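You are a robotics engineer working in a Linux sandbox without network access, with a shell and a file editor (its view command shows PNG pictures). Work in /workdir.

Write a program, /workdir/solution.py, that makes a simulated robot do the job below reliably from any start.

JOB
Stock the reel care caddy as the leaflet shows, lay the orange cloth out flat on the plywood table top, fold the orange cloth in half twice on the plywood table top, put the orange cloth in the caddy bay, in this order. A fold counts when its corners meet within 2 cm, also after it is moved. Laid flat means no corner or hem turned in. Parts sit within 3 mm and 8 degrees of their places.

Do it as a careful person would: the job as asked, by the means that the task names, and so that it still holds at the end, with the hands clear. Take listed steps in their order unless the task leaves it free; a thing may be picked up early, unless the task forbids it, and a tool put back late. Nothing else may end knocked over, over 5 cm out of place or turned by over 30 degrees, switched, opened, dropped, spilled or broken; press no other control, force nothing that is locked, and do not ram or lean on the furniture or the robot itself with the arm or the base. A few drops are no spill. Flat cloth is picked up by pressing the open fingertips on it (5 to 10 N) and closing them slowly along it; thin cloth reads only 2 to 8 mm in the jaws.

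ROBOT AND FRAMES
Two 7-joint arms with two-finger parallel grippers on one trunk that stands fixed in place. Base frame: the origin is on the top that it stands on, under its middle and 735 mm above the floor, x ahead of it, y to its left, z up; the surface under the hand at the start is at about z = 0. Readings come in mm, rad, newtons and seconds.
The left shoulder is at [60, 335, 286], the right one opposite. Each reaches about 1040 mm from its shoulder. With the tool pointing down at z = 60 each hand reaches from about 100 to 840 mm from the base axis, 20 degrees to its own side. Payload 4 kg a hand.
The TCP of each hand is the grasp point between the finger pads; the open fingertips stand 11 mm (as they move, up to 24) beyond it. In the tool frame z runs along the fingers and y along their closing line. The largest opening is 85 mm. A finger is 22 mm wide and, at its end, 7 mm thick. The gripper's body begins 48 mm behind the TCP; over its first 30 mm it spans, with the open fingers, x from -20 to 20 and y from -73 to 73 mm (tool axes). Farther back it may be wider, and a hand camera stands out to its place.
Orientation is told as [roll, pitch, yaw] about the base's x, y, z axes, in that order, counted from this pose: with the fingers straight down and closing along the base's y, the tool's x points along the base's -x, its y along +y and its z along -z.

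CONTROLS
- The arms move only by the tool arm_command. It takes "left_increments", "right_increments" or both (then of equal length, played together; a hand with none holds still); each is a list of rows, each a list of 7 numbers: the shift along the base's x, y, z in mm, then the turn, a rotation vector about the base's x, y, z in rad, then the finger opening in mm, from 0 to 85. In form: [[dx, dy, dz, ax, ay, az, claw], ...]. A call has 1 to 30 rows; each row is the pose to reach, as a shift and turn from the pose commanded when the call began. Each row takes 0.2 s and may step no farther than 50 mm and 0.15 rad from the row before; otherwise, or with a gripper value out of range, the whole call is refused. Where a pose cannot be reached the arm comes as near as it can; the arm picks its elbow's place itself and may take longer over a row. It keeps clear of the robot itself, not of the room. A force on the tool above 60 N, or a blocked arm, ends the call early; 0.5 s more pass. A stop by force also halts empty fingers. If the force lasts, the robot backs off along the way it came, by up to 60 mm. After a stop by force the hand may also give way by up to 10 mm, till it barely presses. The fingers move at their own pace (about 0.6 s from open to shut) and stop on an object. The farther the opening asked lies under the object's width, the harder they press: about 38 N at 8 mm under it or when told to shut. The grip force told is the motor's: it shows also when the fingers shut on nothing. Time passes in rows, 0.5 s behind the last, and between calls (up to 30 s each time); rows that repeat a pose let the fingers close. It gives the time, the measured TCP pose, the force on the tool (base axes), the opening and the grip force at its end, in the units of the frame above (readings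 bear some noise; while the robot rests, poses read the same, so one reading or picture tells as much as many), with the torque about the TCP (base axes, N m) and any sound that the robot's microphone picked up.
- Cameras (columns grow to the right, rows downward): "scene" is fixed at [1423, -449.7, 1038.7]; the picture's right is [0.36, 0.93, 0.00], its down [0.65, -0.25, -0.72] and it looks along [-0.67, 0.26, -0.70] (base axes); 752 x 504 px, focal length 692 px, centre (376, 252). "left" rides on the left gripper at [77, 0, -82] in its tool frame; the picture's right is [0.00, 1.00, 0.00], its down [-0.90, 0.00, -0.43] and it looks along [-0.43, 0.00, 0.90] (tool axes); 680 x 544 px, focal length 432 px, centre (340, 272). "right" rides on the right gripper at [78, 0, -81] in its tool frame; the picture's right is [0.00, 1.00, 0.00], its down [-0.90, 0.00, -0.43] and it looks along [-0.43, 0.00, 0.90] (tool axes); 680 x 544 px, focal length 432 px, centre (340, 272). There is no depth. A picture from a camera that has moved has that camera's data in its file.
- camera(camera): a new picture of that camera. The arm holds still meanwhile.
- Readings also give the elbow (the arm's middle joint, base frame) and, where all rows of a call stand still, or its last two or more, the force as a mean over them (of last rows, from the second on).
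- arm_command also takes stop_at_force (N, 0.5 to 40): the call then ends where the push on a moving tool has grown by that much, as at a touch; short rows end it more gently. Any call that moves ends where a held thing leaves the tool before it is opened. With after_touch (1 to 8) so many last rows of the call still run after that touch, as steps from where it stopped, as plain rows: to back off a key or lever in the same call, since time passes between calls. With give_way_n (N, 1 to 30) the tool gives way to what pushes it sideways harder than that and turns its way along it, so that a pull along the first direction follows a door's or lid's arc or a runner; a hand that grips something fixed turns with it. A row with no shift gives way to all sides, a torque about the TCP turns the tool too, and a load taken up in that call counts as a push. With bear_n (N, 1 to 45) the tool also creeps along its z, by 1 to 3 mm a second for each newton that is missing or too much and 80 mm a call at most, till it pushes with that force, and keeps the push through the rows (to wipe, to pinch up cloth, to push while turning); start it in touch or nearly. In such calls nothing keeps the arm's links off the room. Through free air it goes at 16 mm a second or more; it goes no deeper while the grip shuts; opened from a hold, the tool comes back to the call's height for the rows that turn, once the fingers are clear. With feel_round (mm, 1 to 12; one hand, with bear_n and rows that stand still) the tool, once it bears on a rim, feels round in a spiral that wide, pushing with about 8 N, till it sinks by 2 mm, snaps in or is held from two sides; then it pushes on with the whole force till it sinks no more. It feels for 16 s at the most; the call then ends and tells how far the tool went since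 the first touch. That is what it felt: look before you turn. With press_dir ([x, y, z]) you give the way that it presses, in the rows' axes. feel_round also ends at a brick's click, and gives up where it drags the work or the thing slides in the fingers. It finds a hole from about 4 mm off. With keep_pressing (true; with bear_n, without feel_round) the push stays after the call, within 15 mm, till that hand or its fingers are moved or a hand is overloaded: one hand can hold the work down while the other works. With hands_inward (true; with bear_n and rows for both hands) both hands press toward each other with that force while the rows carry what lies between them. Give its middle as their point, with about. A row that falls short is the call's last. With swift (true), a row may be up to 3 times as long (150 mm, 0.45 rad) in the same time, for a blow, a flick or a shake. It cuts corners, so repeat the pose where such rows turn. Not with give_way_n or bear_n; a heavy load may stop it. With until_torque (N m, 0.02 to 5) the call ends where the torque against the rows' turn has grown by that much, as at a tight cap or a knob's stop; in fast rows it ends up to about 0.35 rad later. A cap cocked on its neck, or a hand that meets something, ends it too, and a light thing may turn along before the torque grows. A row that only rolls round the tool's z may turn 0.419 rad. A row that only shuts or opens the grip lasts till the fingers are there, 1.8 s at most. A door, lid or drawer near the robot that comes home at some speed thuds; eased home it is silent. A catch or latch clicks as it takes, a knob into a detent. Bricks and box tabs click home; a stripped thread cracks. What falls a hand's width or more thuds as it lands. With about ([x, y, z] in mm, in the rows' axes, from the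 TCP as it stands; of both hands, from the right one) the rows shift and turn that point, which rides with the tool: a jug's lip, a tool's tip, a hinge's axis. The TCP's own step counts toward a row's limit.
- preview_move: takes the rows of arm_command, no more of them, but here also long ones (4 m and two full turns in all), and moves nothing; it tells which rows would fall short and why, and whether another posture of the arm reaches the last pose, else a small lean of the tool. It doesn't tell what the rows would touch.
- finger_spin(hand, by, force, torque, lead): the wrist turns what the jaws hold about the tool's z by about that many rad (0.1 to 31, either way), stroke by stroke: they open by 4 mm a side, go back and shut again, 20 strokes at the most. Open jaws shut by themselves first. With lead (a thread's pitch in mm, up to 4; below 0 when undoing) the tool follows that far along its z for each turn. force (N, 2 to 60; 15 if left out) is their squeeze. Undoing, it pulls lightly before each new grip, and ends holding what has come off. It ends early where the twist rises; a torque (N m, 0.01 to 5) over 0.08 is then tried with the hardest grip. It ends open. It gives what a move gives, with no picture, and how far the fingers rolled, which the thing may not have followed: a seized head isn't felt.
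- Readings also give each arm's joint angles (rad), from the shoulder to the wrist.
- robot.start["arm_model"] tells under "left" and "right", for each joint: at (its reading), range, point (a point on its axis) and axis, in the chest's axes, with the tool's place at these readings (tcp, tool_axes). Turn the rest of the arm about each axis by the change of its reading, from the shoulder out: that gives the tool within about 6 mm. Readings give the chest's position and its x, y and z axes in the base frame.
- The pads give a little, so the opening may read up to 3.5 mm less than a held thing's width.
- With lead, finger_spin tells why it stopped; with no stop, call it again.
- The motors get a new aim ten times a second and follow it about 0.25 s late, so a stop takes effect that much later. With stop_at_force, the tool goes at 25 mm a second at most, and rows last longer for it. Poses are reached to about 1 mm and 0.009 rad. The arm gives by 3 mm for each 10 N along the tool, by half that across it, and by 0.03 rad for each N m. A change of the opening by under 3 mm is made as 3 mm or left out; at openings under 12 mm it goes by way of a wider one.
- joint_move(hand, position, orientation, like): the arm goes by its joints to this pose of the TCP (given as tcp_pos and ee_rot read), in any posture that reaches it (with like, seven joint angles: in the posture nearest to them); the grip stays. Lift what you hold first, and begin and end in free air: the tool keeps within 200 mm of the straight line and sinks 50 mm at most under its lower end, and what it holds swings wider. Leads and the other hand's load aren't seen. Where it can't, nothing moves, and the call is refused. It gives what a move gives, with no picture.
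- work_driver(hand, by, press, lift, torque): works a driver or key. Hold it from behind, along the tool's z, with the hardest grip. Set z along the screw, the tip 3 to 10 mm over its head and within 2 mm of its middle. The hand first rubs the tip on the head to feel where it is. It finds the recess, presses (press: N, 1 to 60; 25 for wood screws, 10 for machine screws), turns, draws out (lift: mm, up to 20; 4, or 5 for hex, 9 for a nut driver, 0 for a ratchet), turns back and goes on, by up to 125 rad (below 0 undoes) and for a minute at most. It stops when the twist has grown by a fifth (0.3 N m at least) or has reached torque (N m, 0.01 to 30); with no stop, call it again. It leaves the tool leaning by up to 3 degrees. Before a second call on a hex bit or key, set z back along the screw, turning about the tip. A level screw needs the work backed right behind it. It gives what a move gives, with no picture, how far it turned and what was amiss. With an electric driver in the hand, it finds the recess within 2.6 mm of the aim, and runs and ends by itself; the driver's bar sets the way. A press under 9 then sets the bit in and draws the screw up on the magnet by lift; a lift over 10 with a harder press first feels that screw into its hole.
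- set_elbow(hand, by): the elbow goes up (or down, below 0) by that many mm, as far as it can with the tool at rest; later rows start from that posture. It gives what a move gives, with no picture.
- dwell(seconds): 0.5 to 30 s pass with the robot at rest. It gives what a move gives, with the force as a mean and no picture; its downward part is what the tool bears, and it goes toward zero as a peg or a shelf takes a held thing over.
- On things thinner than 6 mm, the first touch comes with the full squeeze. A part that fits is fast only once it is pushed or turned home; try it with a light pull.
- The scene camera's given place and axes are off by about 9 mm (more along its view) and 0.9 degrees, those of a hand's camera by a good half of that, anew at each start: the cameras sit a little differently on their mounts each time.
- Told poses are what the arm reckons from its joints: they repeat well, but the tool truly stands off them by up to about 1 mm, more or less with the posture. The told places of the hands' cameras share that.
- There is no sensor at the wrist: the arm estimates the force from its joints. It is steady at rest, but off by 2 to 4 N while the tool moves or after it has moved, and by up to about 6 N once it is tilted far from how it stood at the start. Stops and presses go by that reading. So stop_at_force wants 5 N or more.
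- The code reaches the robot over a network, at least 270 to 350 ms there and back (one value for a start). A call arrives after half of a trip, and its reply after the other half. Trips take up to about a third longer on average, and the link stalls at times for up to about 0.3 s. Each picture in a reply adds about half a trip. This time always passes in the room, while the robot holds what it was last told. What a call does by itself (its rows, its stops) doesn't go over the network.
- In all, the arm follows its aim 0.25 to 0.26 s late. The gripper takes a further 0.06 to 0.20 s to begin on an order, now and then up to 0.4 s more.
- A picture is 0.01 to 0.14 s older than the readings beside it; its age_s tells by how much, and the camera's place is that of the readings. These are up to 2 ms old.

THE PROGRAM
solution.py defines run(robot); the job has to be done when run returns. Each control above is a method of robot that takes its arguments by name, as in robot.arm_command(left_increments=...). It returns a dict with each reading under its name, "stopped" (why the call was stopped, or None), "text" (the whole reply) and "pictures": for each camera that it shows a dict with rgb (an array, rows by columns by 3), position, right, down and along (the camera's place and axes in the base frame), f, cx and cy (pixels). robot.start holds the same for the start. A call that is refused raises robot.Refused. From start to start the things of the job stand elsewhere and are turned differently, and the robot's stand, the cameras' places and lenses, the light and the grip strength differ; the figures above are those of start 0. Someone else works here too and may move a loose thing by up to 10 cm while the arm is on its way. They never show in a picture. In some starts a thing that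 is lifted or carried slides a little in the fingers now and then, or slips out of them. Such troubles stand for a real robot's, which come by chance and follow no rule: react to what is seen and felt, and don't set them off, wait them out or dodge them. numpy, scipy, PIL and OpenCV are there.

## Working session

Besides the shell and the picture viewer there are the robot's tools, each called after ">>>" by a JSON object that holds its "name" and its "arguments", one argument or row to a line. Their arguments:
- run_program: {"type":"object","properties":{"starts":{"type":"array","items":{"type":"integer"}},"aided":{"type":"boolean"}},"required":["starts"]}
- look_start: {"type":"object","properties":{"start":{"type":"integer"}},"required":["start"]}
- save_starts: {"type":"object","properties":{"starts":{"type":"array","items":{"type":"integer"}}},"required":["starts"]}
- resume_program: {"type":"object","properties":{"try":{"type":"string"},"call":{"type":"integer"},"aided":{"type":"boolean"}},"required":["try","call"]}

Start 0 reads:
clock: 0.0
left_tcp_pos: [433.1, 153.0, 304.3]
left_ee_rot: [0.0, 0.0, -0.002]
left_force: [-0.1, -0.1, -0.2]
left_ft_torque: [0.02, -0.02, -0.03]
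left_gripper_width: 85.0
left_grip_force: 0.1
left_joint angles: [-0.016, 0.323, -0.627, 1.546, 0.192, 1.335, 2.512]
left_elbow: [190.1, 339.2, 685.9]
right_tcp_pos: [432.6, -156.7, 254.3]
right_ee_rot: [-0.002, -0.002, 0.0]
right_force: [0.2, 0.0, 0.3]
right_ft_torque: [-0.02, 0.03, 0.0]
right_gripper_width: 85.0
right_grip_force: 0.2
right_joint angles: [-0.082, 0.382, -0.717, 1.665, 0.269, 1.194, 2.442]
right_elbow: [212.1, -350.0, 678.1]
chest position: [-0.0, -0.2, 285.8]
chest axes: [[1.0, -0.0002, 0.0], [0.0002, 1.0, 0.0], [0.0, 0.0, 1.0]]
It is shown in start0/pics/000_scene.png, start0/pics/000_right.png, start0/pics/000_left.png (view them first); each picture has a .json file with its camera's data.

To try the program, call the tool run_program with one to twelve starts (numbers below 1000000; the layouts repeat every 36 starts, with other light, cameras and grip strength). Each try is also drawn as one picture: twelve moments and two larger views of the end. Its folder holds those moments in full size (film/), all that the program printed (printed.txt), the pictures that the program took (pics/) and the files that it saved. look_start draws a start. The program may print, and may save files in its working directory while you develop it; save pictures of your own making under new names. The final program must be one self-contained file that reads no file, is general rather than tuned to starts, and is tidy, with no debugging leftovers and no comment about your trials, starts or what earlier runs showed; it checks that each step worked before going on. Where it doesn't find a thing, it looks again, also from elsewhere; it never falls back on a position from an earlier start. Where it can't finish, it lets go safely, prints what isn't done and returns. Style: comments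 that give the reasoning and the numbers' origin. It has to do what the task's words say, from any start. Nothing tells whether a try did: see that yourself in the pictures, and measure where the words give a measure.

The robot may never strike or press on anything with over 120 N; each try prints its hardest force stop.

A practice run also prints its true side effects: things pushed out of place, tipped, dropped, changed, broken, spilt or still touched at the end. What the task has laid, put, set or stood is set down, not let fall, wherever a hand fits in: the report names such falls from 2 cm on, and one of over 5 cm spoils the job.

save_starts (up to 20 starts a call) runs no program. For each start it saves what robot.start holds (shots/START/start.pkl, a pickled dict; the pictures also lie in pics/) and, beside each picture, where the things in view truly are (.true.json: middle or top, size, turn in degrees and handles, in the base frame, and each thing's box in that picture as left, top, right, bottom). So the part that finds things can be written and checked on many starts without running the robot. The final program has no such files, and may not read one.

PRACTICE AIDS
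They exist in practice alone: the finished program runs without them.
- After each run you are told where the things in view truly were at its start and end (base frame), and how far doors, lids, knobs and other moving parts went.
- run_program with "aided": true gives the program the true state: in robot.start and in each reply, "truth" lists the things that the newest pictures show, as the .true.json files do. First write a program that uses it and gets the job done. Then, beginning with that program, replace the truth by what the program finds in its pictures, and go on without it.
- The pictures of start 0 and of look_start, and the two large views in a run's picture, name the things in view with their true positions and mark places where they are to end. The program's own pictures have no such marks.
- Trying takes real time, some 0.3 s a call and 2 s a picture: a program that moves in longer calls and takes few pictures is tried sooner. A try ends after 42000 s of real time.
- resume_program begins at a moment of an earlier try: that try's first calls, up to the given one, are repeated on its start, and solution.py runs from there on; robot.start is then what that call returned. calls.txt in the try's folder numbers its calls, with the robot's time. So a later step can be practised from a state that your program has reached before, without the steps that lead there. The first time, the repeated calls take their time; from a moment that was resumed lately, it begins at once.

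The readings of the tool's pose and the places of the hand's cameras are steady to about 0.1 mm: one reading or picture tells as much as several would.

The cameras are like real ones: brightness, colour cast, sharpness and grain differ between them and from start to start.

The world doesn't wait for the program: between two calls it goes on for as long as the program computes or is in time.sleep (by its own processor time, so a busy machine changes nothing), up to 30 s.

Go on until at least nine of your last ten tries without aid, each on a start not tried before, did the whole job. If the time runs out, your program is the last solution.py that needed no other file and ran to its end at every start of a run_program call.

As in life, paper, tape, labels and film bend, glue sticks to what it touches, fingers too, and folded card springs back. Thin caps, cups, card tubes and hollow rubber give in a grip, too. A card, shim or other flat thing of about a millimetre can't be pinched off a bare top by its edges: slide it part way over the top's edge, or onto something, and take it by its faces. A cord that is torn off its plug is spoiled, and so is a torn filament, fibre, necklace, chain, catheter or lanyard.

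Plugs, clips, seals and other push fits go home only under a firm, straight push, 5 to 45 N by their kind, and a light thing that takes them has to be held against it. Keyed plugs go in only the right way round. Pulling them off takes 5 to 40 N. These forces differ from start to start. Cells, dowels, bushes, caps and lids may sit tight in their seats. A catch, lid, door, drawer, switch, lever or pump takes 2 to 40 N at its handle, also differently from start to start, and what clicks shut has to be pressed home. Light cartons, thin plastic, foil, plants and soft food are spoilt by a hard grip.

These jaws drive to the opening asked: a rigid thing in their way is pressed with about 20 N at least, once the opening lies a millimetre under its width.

```bash
cd /workdir; ls -laR . | head -50; cat start0/pics/*.json; nproc; free -g; python3 -c "import cv2, numpy, scipy; print(cv2.__version__, numpy.__version__, scipy.__version__)"
```

```text
.:
total 16
drwxr-xr-x  4 agent agent 4096 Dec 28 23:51 .
drwxr-xr-x 22 root  root  4096 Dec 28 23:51 ..
drwxr-xr-x  2 agent agent 4096 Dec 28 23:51 pics
drwxr-xr-x  3 agent agent 4096 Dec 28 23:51 start0

./pics:
total 8
drwxr-xr-x 2 agent agent 4096 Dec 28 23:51 .
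drwxr-xr-x 4 agent agent 4096 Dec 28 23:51 ..

./start0:
total 12
drwxr-xr-x 3 agent agent 4096 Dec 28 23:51 .
drwxr-xr-x 4 agent agent 4096 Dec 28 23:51 ..
drwxr-xr-x 2 agent agent 4096 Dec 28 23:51 pics

./start0/pics:
total 1696
drwxr-xr-x 2 agent agent   4096 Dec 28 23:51 .
drwxr-xr-x 3 agent agent   4096 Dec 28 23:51 ..
-rw-r--r-- 1 agent agent    192 Jan  1  1970 000_left.json
-rw-r--r-- 1 agent agent 563144 Jan  1  1970 000_left.png
-rw-r--r-- 1 agent agent    194 Jan  1  1970 000_right.json
-rw-r--r-- 1 agent agent 558636 Jan  1  1970 000_right.png
-rw-r--r-- 1 agent agent    196 Jan  1  1970 000_scene.json
-rw-r--r-- 1 agent agent 588904 Jan  1  1970 000_scene.png
{"position": [356.9, 152.6, 386.8], "right": [0.0003, 1.0, 0.0006], "down": [0.9025, -0.0006, 0.4308], "along": [0.4308, 0.0003, -0.9025], "f": 432.5, "cx": 340.0, "cy": 272.0, "age_s": 0.029}{"position": [354.4, -156.9, 334.9], "right": [0.0005, 1.0, 0.0001], "down": [0.9016, -0.0005, 0.4325], "along": [0.4325, -0.0001, -0.9016], "f": 432.5, "cx": 340.0, "cy": 272.0, "age_s": 0.032}{"position": [1423.0, -449.7, 1038.7], "right": [0.3623, 0.932, 0.0], "down": [0.6504, -0.2528, -0.7163], "along": [-0.6676, 0.2595, -0.6978], "f": 692.4, "cx": 376.0, "cy": 252.0, "age_s": 0.108}2
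               total        used        free      shared  buff/cache   available
Mem:               3           0           3           0           0           3
Swap:              0           0           0
4.12.0 2.3.5 1.16.1
```

View /workdir/start0/pics/000_scene.png

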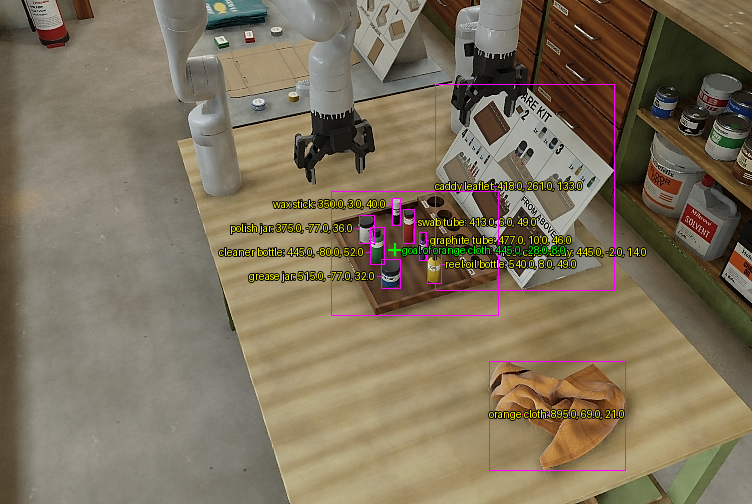

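View /workdir/start0/pics/000_right.png

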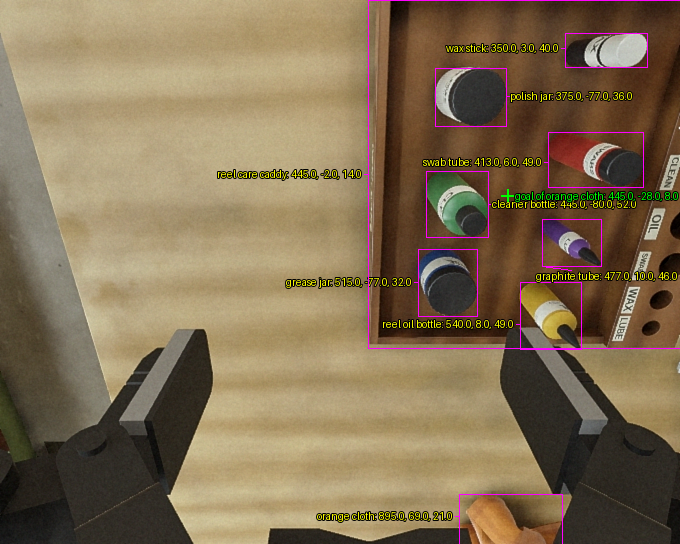

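View /workdir/start0/pics/000_left.png

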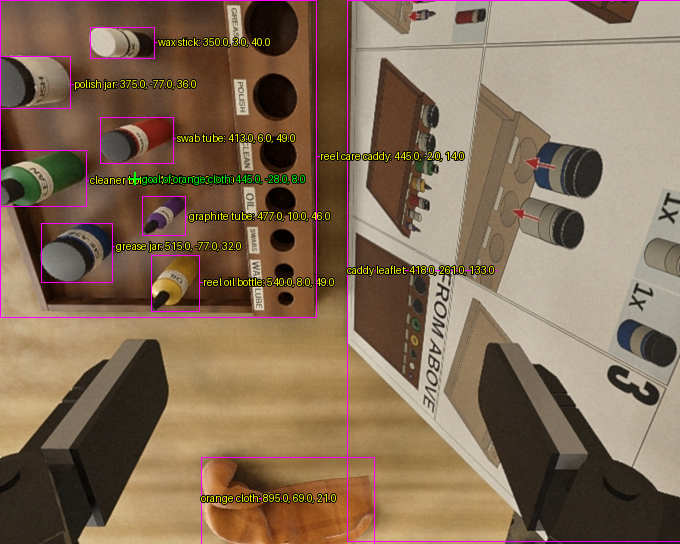

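>>> {"name": "save_starts", "arguments": {
  "starts": [0,1,2,3,4,5,6,7,8,9,10,11,12,13,14,15,16,17,18,19]
}}

```text
shots/0: start.pkl, pics/000_scene.true.json, pics/000_right.true.json, pics/000_left.true.json
shots/1: start.pkl, pics/000_scene.true.json, pics/000_right.true.json, pics/000_left.true.json
shots/2: start.pkl, pics/000_scene.true.json, pics/000_right.true.json, pics/000_left.true.json
shots/3: start.pkl, pics/000_scene.true.json, pics/000_right.true.json, pics/000_left.true.json
shots/4: start.pkl, pics/000_scene.true.json, pics/000_right.true.json, pics/000_left.true.json
shots/5: start.pkl, pics/000_scene.true.json, pics/000_right.true.json, pics/000_left.true.json
shots/6: start.pkl, pics/000_scene.true.json, pics/000_right.true.json, pics/000_left.true.json
shots/7: start.pkl, pics/000_scene.true.json, pics/000_right.true.json, pics/000_left.true.json
shots/8: start.pkl, pics/000_scene.true.json, pics/000_right.true.json, pics/000_left.true.json
shots/9: start.pkl, pics/000_scene.true.json, pics/000_right.true.json, pics/000_left.true.json
shots/10: start.pkl, pics/000_scene.true.json, pics/000_right.true.json, pics/000_left.true.json
shots/11: start.pkl, pics/000_scene.true.json, pics/000_right.true.json, pics/000_left.true.json
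shots/12: start.pkl, pics/000_scene.true.json, pics/000_right.true.json, pics/000_left.true.json
shots/13: start.pkl, pics/000_scene.true.json, pics/000_right.true.json, pics/000_left.true.json
shots/14: start.pkl, pics/000_scene.true.json, pics/000_right.true.json, pics/000_left.true.json
shots/15: start.pkl, pics/000_scene.true.json, pics/000_right.true.json, pics/000_left.true.json
shots/16: start.pkl, pics/000_scene.true.json, pics/000_right.true.json, pics/000_left.true.json
shots/17: start.pkl, pics/000_scene.true.json, pics/000_right.true.json, pics/000_left.true.json
shots/18: start.pkl, pics/000_scene.true.json, pics/000_right.true.json, pics/000_left.true.json
shots/19: start.pkl, pics/000_scene.true.json, pics/000_right.true.json, pics/000_left.true.json
```

>>> {"name": "look_start", "arguments": {
  "start": 1
}}

```text
clock: 0.0
left_tcp_pos: [376.3, -3.3, 251.0]
left_ee_rot: [0.002, 0.002, 0.003]
left_force: [0.2, 0.1, -0.2]
left_ft_torque: [0.0, 0.06, -0.03]
left_gripper_width: 85.2
left_grip_force: 0.1
left_joint angles: [0.754, 0.41, -0.079, 1.525, 0.033, 1.21, 2.3]
left_elbow: [184.9, 219.1, 672.2]
right_tcp_pos: [377.4, -534.8, 327.5]
right_ee_rot: [0.0, 0.0, 0.0]
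right_force: [0.2, -0.1, 0.3]
right_ft_torque: [0.01, 0.04, -0.01]
right_gripper_width: 85.2
right_grip_force: 0.0
right_joint angles: [-0.202, 0.168, 0.452, 1.621, -0.075, 1.368, -2.478]
right_elbow: [130.0, -350.2, 699.9]
chest position: [-0.0, 0.0, 285.9]
chest axes: [[1.0, 0.0002, 0.0], [-0.0002, 1.0, 0.0], [0.0, 0.0, 1.0]]
pictures: runs/002_start1/pics/000_scene.png, runs/002_start1/pics/000_right.png, runs/002_start1/pics/000_left.png
```

>>> {"name": "save_starts", "arguments": {
  "starts": [20,21,22,23,24,25,26,27,28,29,30,31,32,33,34,35,36,37,38,39]
}}

```text
shots/20: start.pkl, pics/000_scene.true.json, pics/000_right.true.json, pics/000_left.true.json
shots/21: start.pkl, pics/000_scene.true.json, pics/000_right.true.json, pics/000_left.true.json
shots/22: start.pkl, pics/000_scene.true.json, pics/000_right.true.json, pics/000_left.true.json
shots/23: start.pkl, pics/000_scene.true.json, pics/000_right.true.json, pics/000_left.true.json
shots/24: start.pkl, pics/000_scene.true.json, pics/000_right.true.json, pics/000_left.true.json
shots/25: start.pkl, pics/000_scene.true.json, pics/000_right.true.json, pics/000_left.true.json
shots/26: start.pkl, pics/000_scene.true.json, pics/000_right.true.json, pics/000_left.true.json
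shots/27: start.pkl, pics/000_scene.true.json, pics/000_right.true.json, pics/000_left.true.json
shots/28: start.pkl, pics/000_scene.true.json, pics/000_right.true.json, pics/000_left.true.json
shots/29: start.pkl, pics/000_scene.true.json, pics/000_right.true.json, pics/000_left.true.json
shots/30: start.pkl, pics/000_scene.true.json, pics/000_right.true.json, pics/000_left.true.json
shots/31: start.pkl, pics/000_scene.true.json, pics/000_right.true.json, pics/000_left.true.json
shots/32: start.pkl, pics/000_scene.true.json, pics/000_right.true.json, pics/000_left.true.json
shots/33: start.pkl, pics/000_scene.true.json, pics/000_right.true.json, pics/000_left.true.json
shots/34: start.pkl, pics/000_scene.true.json, pics/000_right.true.json, pics/000_left.true.json
shots/35: start.pkl, pics/000_scene.true.json, pics/000_right.true.json, pics/000_left.true.json
shots/36: start.pkl, pics/000_scene.true.json, pics/000_right.true.json, pics/000_left.true.json
shots/37: start.pkl, pics/000_scene.true.json, pics/000_right.true.json, pics/000_left.true.json
shots/38: start.pkl, pics/000_scene.true.json, pics/000_right.true.json, pics/000_left.true.json
shots/39: start.pkl, pics/000_scene.true.json, pics/000_right.true.json, pics/000_left.true.json
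```

```bash
cd /workdir; ls shots/0/pics; cat shots/0/pics/000_scene.true.json; python3 -c "
import pickle
s=pickle.load(open('shots/0/start.pkl','rb'))
for k,v in s.items():
    if k=='pictures':
        for c,p in v.items(): print(c,{a:(b if a!='rgb' else b.shape) for a,b in p.items()})
    else: print(k,v)
"; pip list 2>/dev/null; which gcc g++ cc clang
```

```text
000_left.json
000_left.png
000_left.true.json
000_right.json
000_right.png
000_right.true.json
000_scene.json
000_scene.png
000_scene.true.json
{"time_s": 0.0, "things": [{"name": "grease jar", "centre": [515.0, -77.0, 32.0], "size": [38.0, 38.0, 47.0], "yaw": 42.0, "tilt": 0, "foot_top_z": [8.0, 55.0], "box": [381, 259, 400, 288]}, {"name": "polish jar", "centre": [375.0, -77.0, 36.0], "size": [33.0, 33.0, 55.0], "yaw": -42.0, "tilt": 0, "foot_top_z": [8.0, 63.0], "box": [359, 215, 374, 243]}, {"name": "cleaner bottle", "centre": [445.0, -80.0, 52.0], "size": [29.0, 29.0, 87.0], "yaw": 0.0, "tilt": 0, "foot_top_z": [8.0, 95.0], "box": [370, 227, 384, 264]}, {"name": "reel oil bottle", "centre": [540.0, 8.0, 49.0], "size": [25.0, 25.0, 81.0], "yaw": 57.0, "tilt": 0, "foot_top_z": [8.0, 89.0], "box": [427, 250, 441, 283]}, {"name": "swab tube", "centre": [413.0, 6.0, 49.0], "size": [21.0, 21.0, 82.0], "yaw": -19.0, "tilt": 0, "foot_top_z": [8.0, 90.0], "box": [403, 209, 414, 243]}, {"name": "wax stick", "centre": [350.0, 3.0, 40.0], "size": [17.0, 17.0, 64.0], "yaw": -57.0, "tilt": 0, "foot_top_z": [8.0, 72.0], "box": [392, 198, 400, 225]}, {"name": "graphite tube", "centre": [477.0, 10.0, 46.0], "size": [14.0, 14.0, 75.0], "yaw": 19.0, "tilt": 0, "foot_top_z": [8.0, 83.0], "box": [419, 232, 426, 260]}, {"name": "orange cloth", "centre": [895.0, 69.0, 21.0], "corners": [[997.0, -5.0, 10.0], [932.0, 197.0,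 11.0], [840.0, 196.0, 1.0], [818.0, -8.0, 5.0]], "top_z": 70.0, "own_corners": [[830.0, -16.0, 7.0], [904.0, 41.0, 1.0], [997.0, -5.0, 10.0], [840.0, 196.0, 1.0]], "lies_open": 0.29, "box": [489, 361, 625, 470]}, {"name": "plywood table top", "top": [445.0, -2.0, 0.0], "size": [1210.0, 790.0], "yaw": 0.0}, {"name": "caddy bay", "top": [445.0, -28.0, 8.0], "size": [262.0, 202.0], "yaw": 0.0}, {"name": "caddy leaflet", "centre": [418.0, 261.0, 133.0], "size": [420.0, 193.0, 265.0], "yaw": 0.0, "tilt": 0, "foot_top_z": [0.0, 265.0], "box": [435, 84, 614, 290]}, {"name": "reel care caddy", "centre": [445.0, -2.0, 14.0], "size": [278.0, 270.0, 28.0], "yaw": 0.0, "tilt": 0, "foot_top_z": [0.0, 28.0], "box": [331, 191, 498, 315]}]}stopped None
text clock: 0.0
left_tcp_pos: [433.1, 153.0, 304.3]
left_ee_rot: [0.0, 0.0, -0.002]
left_force: [-0.1, -0.1, -0.2]
left_ft_torque: [0.02, -0.02, -0.03]
left_gripper_width: 85.0
left_grip_force: 0.1
left_joint angles: [-0.016, 0.323, -0.627, 1.546, 0.192, 1.335, 2.512]
left_elbow: [190.1, 339.2, 685.9]
right_tcp_pos: [432.6, -156.7, 254.3]
right_ee_rot: [-0.002, -0.002, 0.0]
right_force: [0.2, 0.0, 0.3]
right_ft_torque: [-0.02, 0.03, 0.0]
right_gripper_width: 85.0
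right_grip_force: 0.2
right_joint angles: [-0.082, 0.382, -0.717, 1.665, 0.269, 1.194, 2.442]
right_elbow: [212.1, -350.0, 678.1]
chest position: [-0.0, -0.2, 285.8]
chest axes: [[1.0, -0.0002, 0.0], [0.0002, 1.0, 0.0], [0.0, 0.0, 1.0]]
clock 0.0
left_tcp_pos [433.1, 153.0, 304.3]
left_ee_rot [0.0, 0.0, -0.002]
left_force [-0.1, -0.1, -0.2]
left_ft_torque [0.02, -0.02, -0.03]
left_gripper_width 85.0
left_grip_force 0.1
left_joint angles [-0.016, 0.323, -0.627, 1.546, 0.192, 1.335, 2.512]
left_elbow [190.1, 339.2, 685.9]
right_tcp_pos [432.6, -156.7, 254.3]
right_ee_rot [-0.002, -0.002, 0.0]
right_force [0.2, 0.0, 0.3]
right_ft_torque [-0.02, 0.03, 0.0]
right_gripper_width 85.0
right_grip_force 0.2
right_joint angles [-0.082, 0.382, -0.717, 1.665, 0.269, 1.194, 2.442]
right_elbow [212.1, -350.0, 678.1]
chest position [-0.0, -0.2, 285.8]
chest axes [[1.0, -0.0002, 0.0], [0.0002, 1.0, 0.0], [0.0, 0.0, 1.0]]
scene {'position': array([1423. , -449.7, 1038.7]), 'right': array([0.3623, 0.932 , 0.    ]), 'down': array([ 0.6504, -0.2528, -0.7163]), 'along': array([-0.6676,  0.2595, -0.6978]), 'f': 692.4, 'cx': 376.0, 'cy': 252.0, 'age_s': 0.108, 'rgb': (504, 752, 3)}
right {'position': array([ 354.4, -156.9,  334.9]), 'right': array([5.e-04, 1.e+00, 1.e-04]), 'down': array([ 9.016e-01, -5.000e-04,  4.325e-01]), 'along': array([ 4.325e-01, -1.000e-04, -9.016e-01]), 'f': 432.5, 'cx': 340.0, 'cy': 272.0, 'age_s': 0.032, 'rgb': (544, 680, 3)}
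left {'position': array([356.9, 152.6, 386.8]), 'right': array([3.e-04, 1.e+00, 6.e-04]), 'down': array([ 9.025e-01, -6.000e-04,  4.308e-01]), 'along': array([ 4.308e-01,  3.000e-04, -9.025e-01]), 'f': 432.5, 'cx': 340.0, 'cy': 272.0, 'age_s': 0.029, 'rgb': (544, 680, 3)}
arm_model {'left': {'at': [-0.01606, 0.32306, -0.62605, 1.54566, 0.19181, 1.33535, 2.51205], 'range': [[-3.05433, 3.05433], [-2.19911, 2.19911], [-3.05433, 3.05433], [0.03491, 2.53073], [-3.05433, 3.05433], [-2.04204, 2.04204], [-3.05433, 3.05433]], 'point': [[60.0, 330.0, -128.3], [59.9, 335.4, 0.0], [126.6, 342.8, 199.5], [189.9, 338.7, 400.2], [350.2, 214.0, 352.8], [433.3, 153.1, 328.1], [433.1, 152.9, 160.6]], 'axis': [[0.0, 0.0, -1.0], [-0.0161, 0.9999, 0.0], [0.3174, 0.0051, 0.9483], [0.5425, 0.8192, -0.186], [0.7855, -0.5732, -0.2333], [0.5893, 0.8079, -0.0006], [-0.0004, -0.0005, -1.0]], 'slides': [False, False, False, False, False, False, False], 'tcp': [433.0, 152.8, 18.6], 'tool_axes': [[-1.0, 0.0007, 0.0004], [0.0007, 1.0, -0.0005], [-0.0004, -0.0005, -1.0]]}, 'right': {'at': [-0.08255, 0.3824, -0.7175, 1.66574, 0.26913, 1.19346, 2.44189], 'range': [[-3.05433, 3.05433], [-2.19911, 2.19911], [-3.05433, 3.05433], [0.03491, 2.53073], [-3.05433, 3.05433], [-2.04204, 2.04204], [-3.05433, 3.05433]], 'point': [[60.0, -330.0, -128.3], [59.6, -335.4, 0.0], [137.3, -348.2, 195.2], [212.0, -349.6, 392.0], [357.0, -219.8, 316.9], [432.3, -156.4, 277.9], [432.5, -156.4, 110.4]], 'axis': [[0.0, 0.0, 1.0], [0.0825, 0.9966, 0.0], [-0.3719, 0.0308, -0.9278], [-0.5458, 0.8012, 0.2454], [-0.7122, -0.5979, 0.3678], [-0.6435, 0.7654, -0.002], [-0.0017, 0.0011, 1.0]], 'slides': [False, False, False, False, False, False, False], 'tcp': [432.7, -156.6, -31.6], 'tool_axes': [[-1.0, 0.0007, -0.0017], [0.0007, 1.0, -0.0011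], [0.0017, -0.0011, -1.0]]}}which: no gcc in (/usr/local/sbin:/usr/local/bin:/usr/sbin:/usr/bin:/sbin:/bin)
which: no g++ in (/usr/local/sbin:/usr/local/bin:/usr/sbin:/usr/bin:/sbin:/bin)
which: no cc in (/usr/local/sbin:/usr/local/bin:/usr/sbin:/usr/bin:/sbin:/bin)
which: no clang in (/usr/local/sbin:/usr/local/bin:/usr/sbin:/usr/bin:/sbin:/bin)
```

```bash
cd /workdir; python3 -c "
import json,pickle
for i in range(40):
    t=json.load(open(f'shots/{i}/pics/000_scene.true.json'))['things']
    d={x['name']:x for x in t}
    s=pickle.load(open(f'shots/{i}/start.pkl','rb'))
    c=d['reel care caddy'];b=d['caddy bay'];tb=d['plywood table top'];l=d['caddy leaflet']
    cl=[x for x in t if 'cloth' in x['name']][0]
    print(i,'cad',c['centre'],c['size'],c['yaw'],'bay',b['top'],b['size'],'tab',tb['top'],tb['size'],tb['yaw'],'leaf',l['centre'],l['size'],l['yaw'])
    print('    ',cl['name'],cl['centre'],cl['top_z'],cl['lies_open'], 'cam',s['pictures']['scene']['position'], 'L',s['left_tcp_pos'],'R',s['right_tcp_pos'], len(t))
"
```

```text
0 cad [445.0, -2.0, 14.0] [278.0, 270.0, 28.0] 0.0 bay [445.0, -28.0, 8.0] [262.0, 202.0] tab [445.0, -2.0, 0.0] [1210.0, 790.0] 0.0 leaf [418.0, 261.0, 133.0] [420.0, 193.0, 265.0] 0.0
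     orange cloth [895.0, 69.0, 21.0] 70.0 0.29 cam [1423.  -449.7 1038.7] L [433.1, 153.0, 304.3] R [432.6, -156.7, 254.3] 12
1 cad [313.0, -104.0, 14.0] [278.0, 270.0, 28.0] -45.0 bay [295.0, -122.0, 8.0] [262.0, 202.0] tab [313.0, -104.0, 0.0] [1210.0, 790.0] -45.0 leaf [479.0, 113.0, 133.0] [420.0, 193.0, 265.0] -42.0
     orange cloth [638.0, -416.0, 19.0] 61.0 0.3 cam [ 712. -905.  704.] L [376.3, -3.3, 251.0] R [377.4, -534.8, 327.5] 12
2 cad [445.0, -2.0, 14.0] [278.0, 270.0, 28.0] 0.0 bay [445.0, -28.0, 8.0] [262.0, 202.0] tab [445.0, -2.0, 0.0] [1210.0, 790.0] 0.0 leaf [477.0, 276.0, 133.0] [420.0, 193.0, 265.0] 0.0
     orange cloth [860.0, -2.0, 21.0] 62.0 0.25 cam [1080.3 -430.2  841.8] L [438.4, 138.9, 303.0] R [427.1, -170.2, 288.8] 12
3 cad [445.0, -2.0, 14.0] [278.0, 270.0, 28.0] 0.0 bay [445.0, -28.0, 8.0] [262.0, 202.0] tab [445.0, -2.0, 0.0] [1210.0, 790.0] 0.0 leaf [464.0, 256.0, 133.0] [420.0, 193.0, 265.0] 0.0
     orange cloth [885.0, 43.0, 22.0] 63.0 0.24 cam [1199.8 -348.2  747.3] L [408.8, 210.0, 330.2] R [485.9, -243.9, 249.6] 12
4 cad [445.0, -2.0, 14.0] [278.0, 270.0, 28.0] 0.0 bay [445.0, -28.0, 8.0] [262.0, 202.0] tab [445.0, -2.0, 0.0] [1210.0, 790.0] 0.0 leaf [485.0, 263.0, 133.0] [420.0, 193.0, 265.0] -4.0
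     orange cloth [906.0, 44.0, 20.0] 59.0 0.24 cam [1050.3 -480.1  788. ] L [490.4, 235.6, 241.1] R [436.8, -144.6, 297.2] 12
5 cad [395.0, -2.0, 14.0] [278.0, 270.0, 28.0] 0.0 bay [395.0, -28.0, 8.0] [262.0, 202.0] tab [395.0, -2.0, 0.0] [1210.0, 790.0] 0.0 leaf [419.0, 267.0, 133.0] [420.0, 193.0, 265.0] 3.0
     orange cloth [814.0, 4.0, 20.0] 63.0 0.33 cam [-367.4 -442.5  869.2] L [414.0, 199.8, 277.6] R [502.4, -207.7, 280.5] 12
6 cad [445.0, -2.0, 14.0] [278.0, 270.0, 28.0] 0.0 bay [445.0, -28.0, 8.0] [262.0, 202.0] tab [445.0, -2.0, 0.0] [1210.0, 790.0] 0.0 leaf [471.0, 262.0, 133.0] [420.0, 193.0, 265.0] -5.0
     orange cloth [926.0, 34.0, 25.0] 63.0 0.24 cam [ -56.8 -249.   721.8] L [414.8, 198.7, 321.1] R [498.6, -217.7, 240.8] 12
7 cad [445.0, -2.0, 14.0] [278.0, 270.0, 28.0] 0.0 bay [445.0, -28.0, 8.0] [262.0, 202.0] tab [445.0, -2.0, 0.0] [1210.0, 790.0] 0.0 leaf [413.0, 271.0, 133.0] [420.0, 193.0, 265.0] -2.0
     orange cloth [891.0, -31.0, 21.0] 59.0 0.3 cam [1246.8 -528.7  613.5] L [420.3, 187.1, 316.8] R [435.9, -146.3, 289.8] 12
8 cad [445.0, -2.0, 14.0] [278.0, 270.0, 28.0] 0.0 bay [445.0, -28.0, 8.0] [262.0, 202.0] tab [445.0, -2.0, 0.0] [1210.0, 790.0] 0.0 leaf [409.0, 267.0, 133.0] [420.0, 193.0, 265.0] -2.0
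     orange cloth [881.0, 63.0, 23.0] 61.0 0.24 cam [ 976.3 -543.3  868.2] L [430.5, 163.8, 301.4] R [424.8, -176.2, 343.9] 12
9 cad [445.0, -2.0, 14.0] [278.0, 270.0, 28.0] 0.0 bay [445.0, -28.0, 8.0] [262.0, 202.0] tab [445.0, -2.0, 0.0] [1210.0, 790.0] 0.0 leaf [451.0, 268.0, 133.0] [420.0, 193.0, 265.0] -1.0
     orange cloth [849.0, 63.0, 20.0] 61.0 0.28 cam [  58.1 -410.8  764.7] L [490.2, 234.5, 323.3] R [489.9, -234.6, 290.6] 12
10 cad [445.0, -2.0, 14.0] [278.0, 270.0, 28.0] 0.0 bay [445.0, -28.0, 8.0] [262.0, 202.0] tab [445.0, -2.0, 0.0] [1210.0, 790.0] 0.0 leaf [463.0, 258.0, 133.0] [420.0, 193.0, 265.0] -1.0
     orange cloth [872.0, -4.0, 21.0] 57.0 0.24 cam [1228.9 -312.9  757.9] L [423.1, 179.3, 321.8] R [482.7, -250.2, 286.1] 12
11 cad [445.0, -2.0, 14.0] [278.0, 270.0, 28.0] 0.0 bay [445.0, -28.0, 8.0] [262.0, 202.0] tab [445.0, -2.0, 0.0] [1210.0, 790.0] 0.0 leaf [455.0, 267.0, 133.0] [420.0, 193.0, 265.0] 1.0
     orange cloth [876.0, 31.0, 21.0] 69.0 0.31 cam [1260.2 -564.1 1102.3] L [413.2, 202.1, 286.3] R [402.6, -222.8, 280.1] 12
12 cad [445.0, -2.0, 14.0] [278.0, 270.0, 28.0] 0.0 bay [445.0, -28.0, 8.0] [262.0, 202.0] tab [445.0, -2.0, 0.0] [1210.0, 790.0] 0.0 leaf [408.0, 273.0, 133.0] [420.0, 193.0, 265.0] -3.0
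     orange cloth [870.0, -6.0, 19.0] 55.0 0.28 cam [-190.5 -214.7  638.2] L [432.1, 158.2, 309.2] R [500.8, -211.5, 262.8] 12
13 cad [445.0, -2.0, 14.0] [278.0, 270.0, 28.0] 0.0 bay [445.0, -28.0, 8.0] [262.0, 202.0] tab [445.0, -2.0, 0.0] [1210.0, 790.0] 0.0 leaf [459.0, 265.0, 133.0] [420.0, 193.0, 265.0] -4.0
     orange cloth [904.0, -7.0, 21.0] 59.0 0.23 cam [1207.4 -341.4  786.5] L [437.3, 143.5, 292.3] R [430.2, -162.5, 289.8] 12
14 cad [445.0, -2.0, 14.0] [278.0, 270.0, 28.0] 0.0 bay [445.0, -28.0, 8.0] [262.0, 202.0] tab [445.0, -2.0, 0.0] [1210.0, 790.0] 0.0 leaf [467.0, 275.0, 133.0] [420.0, 193.0, 265.0] 0.0
     orange cloth [896.0, 60.0, 21.0] 61.0 0.24 cam [ -37.6 -225.1  759.4] L [423.7, 178.6, 261.8] R [494.6, -225.3, 245.1] 12
15 cad [313.0, -104.0, 14.0] [278.0, 270.0, 28.0] -45.0 bay [295.0, -122.0, 8.0] [262.0, 202.0] tab [313.0, -104.0, 0.0] [1210.0, 790.0] -45.0 leaf [472.0, 108.0, 133.0] [420.0, 193.0, 265.0] -42.0
     orange cloth [617.0, -402.0, 21.0] 61.0 0.3 cam [-695.  -254.1  828.2] L [541.9, -36.7, 315.7] R [455.6, -508.8, 262.2] 12
16 cad [445.0, -2.0, 14.0] [278.0, 270.0, 28.0] 0.0 bay [445.0, -28.0, 8.0] [262.0, 202.0] tab [445.0, -2.0, 0.0] [1210.0, 790.0] 0.0 leaf [439.0, 265.0, 133.0] [420.0, 193.0, 265.0] 2.0
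     orange cloth [903.0, 50.0, 21.0] 63.0 0.3 cam [1160.1 -528.7  729.2] L [427.5, 169.6, 302.6] R [429.9, -162.3, 348.7] 12
17 cad [445.0, -2.0, 14.0] [278.0, 270.0, 28.0] 0.0 bay [445.0, -28.0, 8.0] [262.0, 202.0] tab [445.0, -2.0, 0.0] [1210.0, 790.0] 0.0 leaf [429.0, 280.0, 133.0] [420.0, 193.0, 265.0] 2.0
     orange cloth [885.0, -16.0, 20.0] 62.0 0.3 cam [1154.6 -598.6 1164.3] L [411.3, 205.3, 277.0] R [426.6, -171.0, 315.2] 12
18 cad [445.0, -2.0, 14.0] [278.0, 270.0, 28.0] 0.0 bay [445.0, -28.0, 8.0] [262.0, 202.0] tab [445.0, -2.0, 0.0] [1210.0, 790.0] 0.0 leaf [410.0, 260.0, 133.0] [420.0, 193.0, 265.0] 0.0
     orange cloth [865.0, 12.0, 20.0] 62.0 0.3 cam [1075.5 -521.4  744.4] L [483.8, 246.6, 252.9] R [424.2, -177.3, 335.3] 12
19 cad [313.0, -104.0, 14.0] [278.0, 270.0, 28.0] -45.0 bay [295.0, -122.0, 8.0] [262.0, 202.0] tab [313.0, -104.0, 0.0] [1210.0, 790.0] -45.0 leaf [514.0, 56.0, 133.0] [420.0, 193.0, 265.0] -47.0
     orange cloth [654.0, -341.0, 21.0] 63.0 0.26 cam [-223.2  155.4  650.2] L [374.6, -36.3, 341.6] R [417.1, -458.8, 272.1] 12
20 cad [445.0, -2.0, 14.0] [278.0, 270.0, 28.0] 0.0 bay [445.0, -28.0, 8.0] [262.0, 202.0] tab [445.0, -2.0, 0.0] [1210.0, 790.0] 0.0 leaf [443.0, 258.0, 133.0] [420.0, 193.0, 265.0] 0.0
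     orange cloth [878.0, 45.0, 23.0] 62.0 0.21 cam [1179.9 -286.8  752.9] L [560.1, 280.5, 240.7] R [418.1, -191.8, 324.8] 12
21 cad [445.0, -2.0, 14.0] [278.0, 270.0, 28.0] 0.0 bay [445.0, -28.0, 8.0] [262.0, 202.0] tab [445.0, -2.0, 0.0] [1210.0, 790.0] 0.0 leaf [452.0, 276.0, 133.0] [420.0, 193.0, 265.0] 2.0
     orange cloth [911.0, 70.0, 21.0] 64.0 0.26 cam [ 990.6 -435.8  896.3] L [414.4, 199.8, 328.4] R [430.0, -162.6, 345.1] 12
22 cad [445.0, -2.0, 14.0] [278.0, 270.0, 28.0] 0.0 bay [445.0, -28.0, 8.0] [262.0, 202.0] tab [445.0, -2.0, 0.0] [1210.0, 790.0] 0.0 leaf [442.0, 285.0, 133.0] [420.0, 193.0, 265.0] 0.0
     orange cloth [852.0, -14.0, 20.0] 60.0 0.26 cam [1338.6 -531.6 1069.5] L [502.4, 207.0, 243.1] R [428.7, -166.7, 282.2] 12
23 cad [445.0, -2.0, 14.0] [278.0, 270.0, 28.0] 0.0 bay [445.0, -28.0, 8.0] [262.0, 202.0] tab [445.0, -2.0, 0.0] [1210.0, 790.0] 0.0 leaf [428.0, 264.0, 133.0] [420.0, 193.0, 265.0] 3.0
     orange cloth [857.0, 7.0, 21.0] 68.0 0.32 cam [1086.9 -314.5  893.4] L [437.8, 140.7, 311.5] R [437.8, -140.3, 277.5] 12
24 cad [395.0, -2.0, 14.0] [278.0, 270.0, 28.0] 0.0 bay [395.0, -28.0, 8.0] [262.0, 202.0] tab [395.0, -2.0, 0.0] [1210.0, 790.0] 0.0 leaf [401.0, 266.0, 133.0] [420.0, 193.0, 265.0] 0.0
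     orange cloth [845.0, 69.0, 23.0] 62.0 0.23 cam [ 999.5 -554.   806.7] L [432.4, 156.2, 280.4] R [437.6, -141.0, 270.7] 12
25 cad [445.0, -2.0, 14.0] [278.0, 270.0, 28.0] 0.0 bay [445.0, -28.0, 8.0] [262.0, 202.0] tab [445.0, -2.0, 0.0] [1210.0, 790.0] 0.0 leaf [462.0, 262.0, 133.0] [420.0, 193.0, 265.0] 4.0
     orange cloth [892.0, 12.0, 23.0] 65.0 0.26 cam [  73.5 -296.8  806.6] L [407.3, 213.6, 326.8] R [493.3, -228.2, 292.0] 12
26 cad [445.0, -2.0, 14.0] [278.0, 270.0, 28.0] 0.0 bay [445.0, -28.0, 8.0] [262.0, 202.0] tab [445.0, -2.0, 0.0] [1210.0, 790.0] 0.0 leaf [478.0, 266.0, 133.0] [420.0, 193.0, 265.0] -5.0
     orange cloth [836.0, 56.0, 22.0] 59.0 0.23 cam [1080.  -566.8  765.6] L [434.8, 149.6, 349.0] R [422.1, -183.3, 337.7] 12
27 cad [445.0, -2.0, 14.0] [278.0, 270.0, 28.0] 0.0 bay [445.0, -28.0, 8.0] [262.0, 202.0] tab [445.0, -2.0, 0.0] [1210.0, 790.0] 0.0 leaf [426.0, 260.0, 133.0] [420.0, 193.0, 265.0] 3.0
     orange cloth [874.0, 63.0, 20.0] 62.0 0.27 cam [1177.1 -305.   807.4] L [415.9, 196.5, 264.4] R [486.0, -242.8, 326.7] 12
28 cad [445.0, -2.0, 14.0] [278.0, 270.0, 28.0] 0.0 bay [445.0, -28.0, 8.0] [262.0, 202.0] tab [445.0, -2.0, 0.0] [1210.0, 790.0] 0.0 leaf [461.0, 257.0, 133.0] [420.0, 193.0, 265.0] 0.0
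     orange cloth [878.0, 74.0, 22.0] 62.0 0.22 cam [ -43.5 -241.9  733.3] L [419.5, 188.6, 337.3] R [480.6, -254.6, 322.6] 12
29 cad [445.0, -2.0, 14.0] [278.0, 270.0, 28.0] 0.0 bay [445.0, -28.0, 8.0] [262.0, 202.0] tab [445.0, -2.0, 0.0] [1210.0, 790.0] 0.0 leaf [471.0, 277.0, 133.0] [420.0, 193.0, 265.0] 1.0
     orange cloth [863.0, -11.0, 20.0] 62.0 0.3 cam [1042.6 -422.5  868.4] L [419.3, 188.5, 282.6] R [428.0, -168.2, 345.1] 12
30 cad [445.0, -2.0, 14.0] [278.0, 270.0, 28.0] 0.0 bay [445.0, -28.0, 8.0] [262.0, 202.0] tab [445.0, -2.0, 0.0] [1210.0, 790.0] 0.0 leaf [460.0, 267.0, 133.0] [420.0, 193.0, 265.0] -2.0
     orange cloth [895.0, -3.0, 23.0] 61.0 0.24 cam [1219.9 -354.3  767.9] L [434.3, 149.8, 263.6] R [431.4, -160.9, 295.0] 12
31 cad [278.0, -210.0, 14.0] [278.0, 270.0, 28.0] -45.0 bay [260.0, -228.0, 8.0] [262.0, 202.0] tab [278.0, -210.0, 0.0] [1210.0, 790.0] -45.0 leaf [469.0, -18.0, 133.0] [420.0, 193.0, 265.0] -40.0
     orange cloth [617.0, -481.0, 22.0] 62.0 0.26 cam [-190.  -124.8  786.8] L [536.0, -86.0, 314.1] R [396.5, -484.9, 328.0] 12
32 cad [445.0, -2.0, 14.0] [278.0, 270.0, 28.0] 0.0 bay [445.0, -28.0, 8.0] [262.0, 202.0] tab [445.0, -2.0, 0.0] [1210.0, 790.0] 0.0 leaf [472.0, 257.0, 133.0] [420.0, 193.0, 265.0] 0.0
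     orange cloth [867.0, 72.0, 23.0] 63.0 0.26 cam [1179.4 -565.1  664.9] L [433.9, 151.7, 281.4] R [436.9, -144.3, 310.1] 12Traceback (most recent call last):
  File "<string>", line 7, in <module>
    c=d['reel care caddy'];b=d['caddy bay'];tb=d['plywood table top'];l=d['caddy leaflet']
                             ~^^^^^^^^^^^^^
KeyError: 'caddy bay'
```

```bash
cd /workdir; mkdir -p tmp; python3 -c "
import pickle,cv2,numpy as np
for g in range(4):
    ims=[]
    for i in range(g*9,g*9+9):
        s=pickle.load(open(f'shots/{i}/start.pkl','rb'))
        im=s['pictures']['scene']['rgb'][:,:,::-1].copy()
        cv2.putText(im,str(i),(10,30),0,1,(0,0,255),2)
        ims.append(cv2.resize(im,(660,442),interpolation=cv2.INTER_AREA))
    cv2.imwrite(f'tmp/sheet{g}.jpg',np.vstack([np.hstack(ims[r*3:r*3+3]) for r in range(3)]))
"
```

```text
(no output)
```

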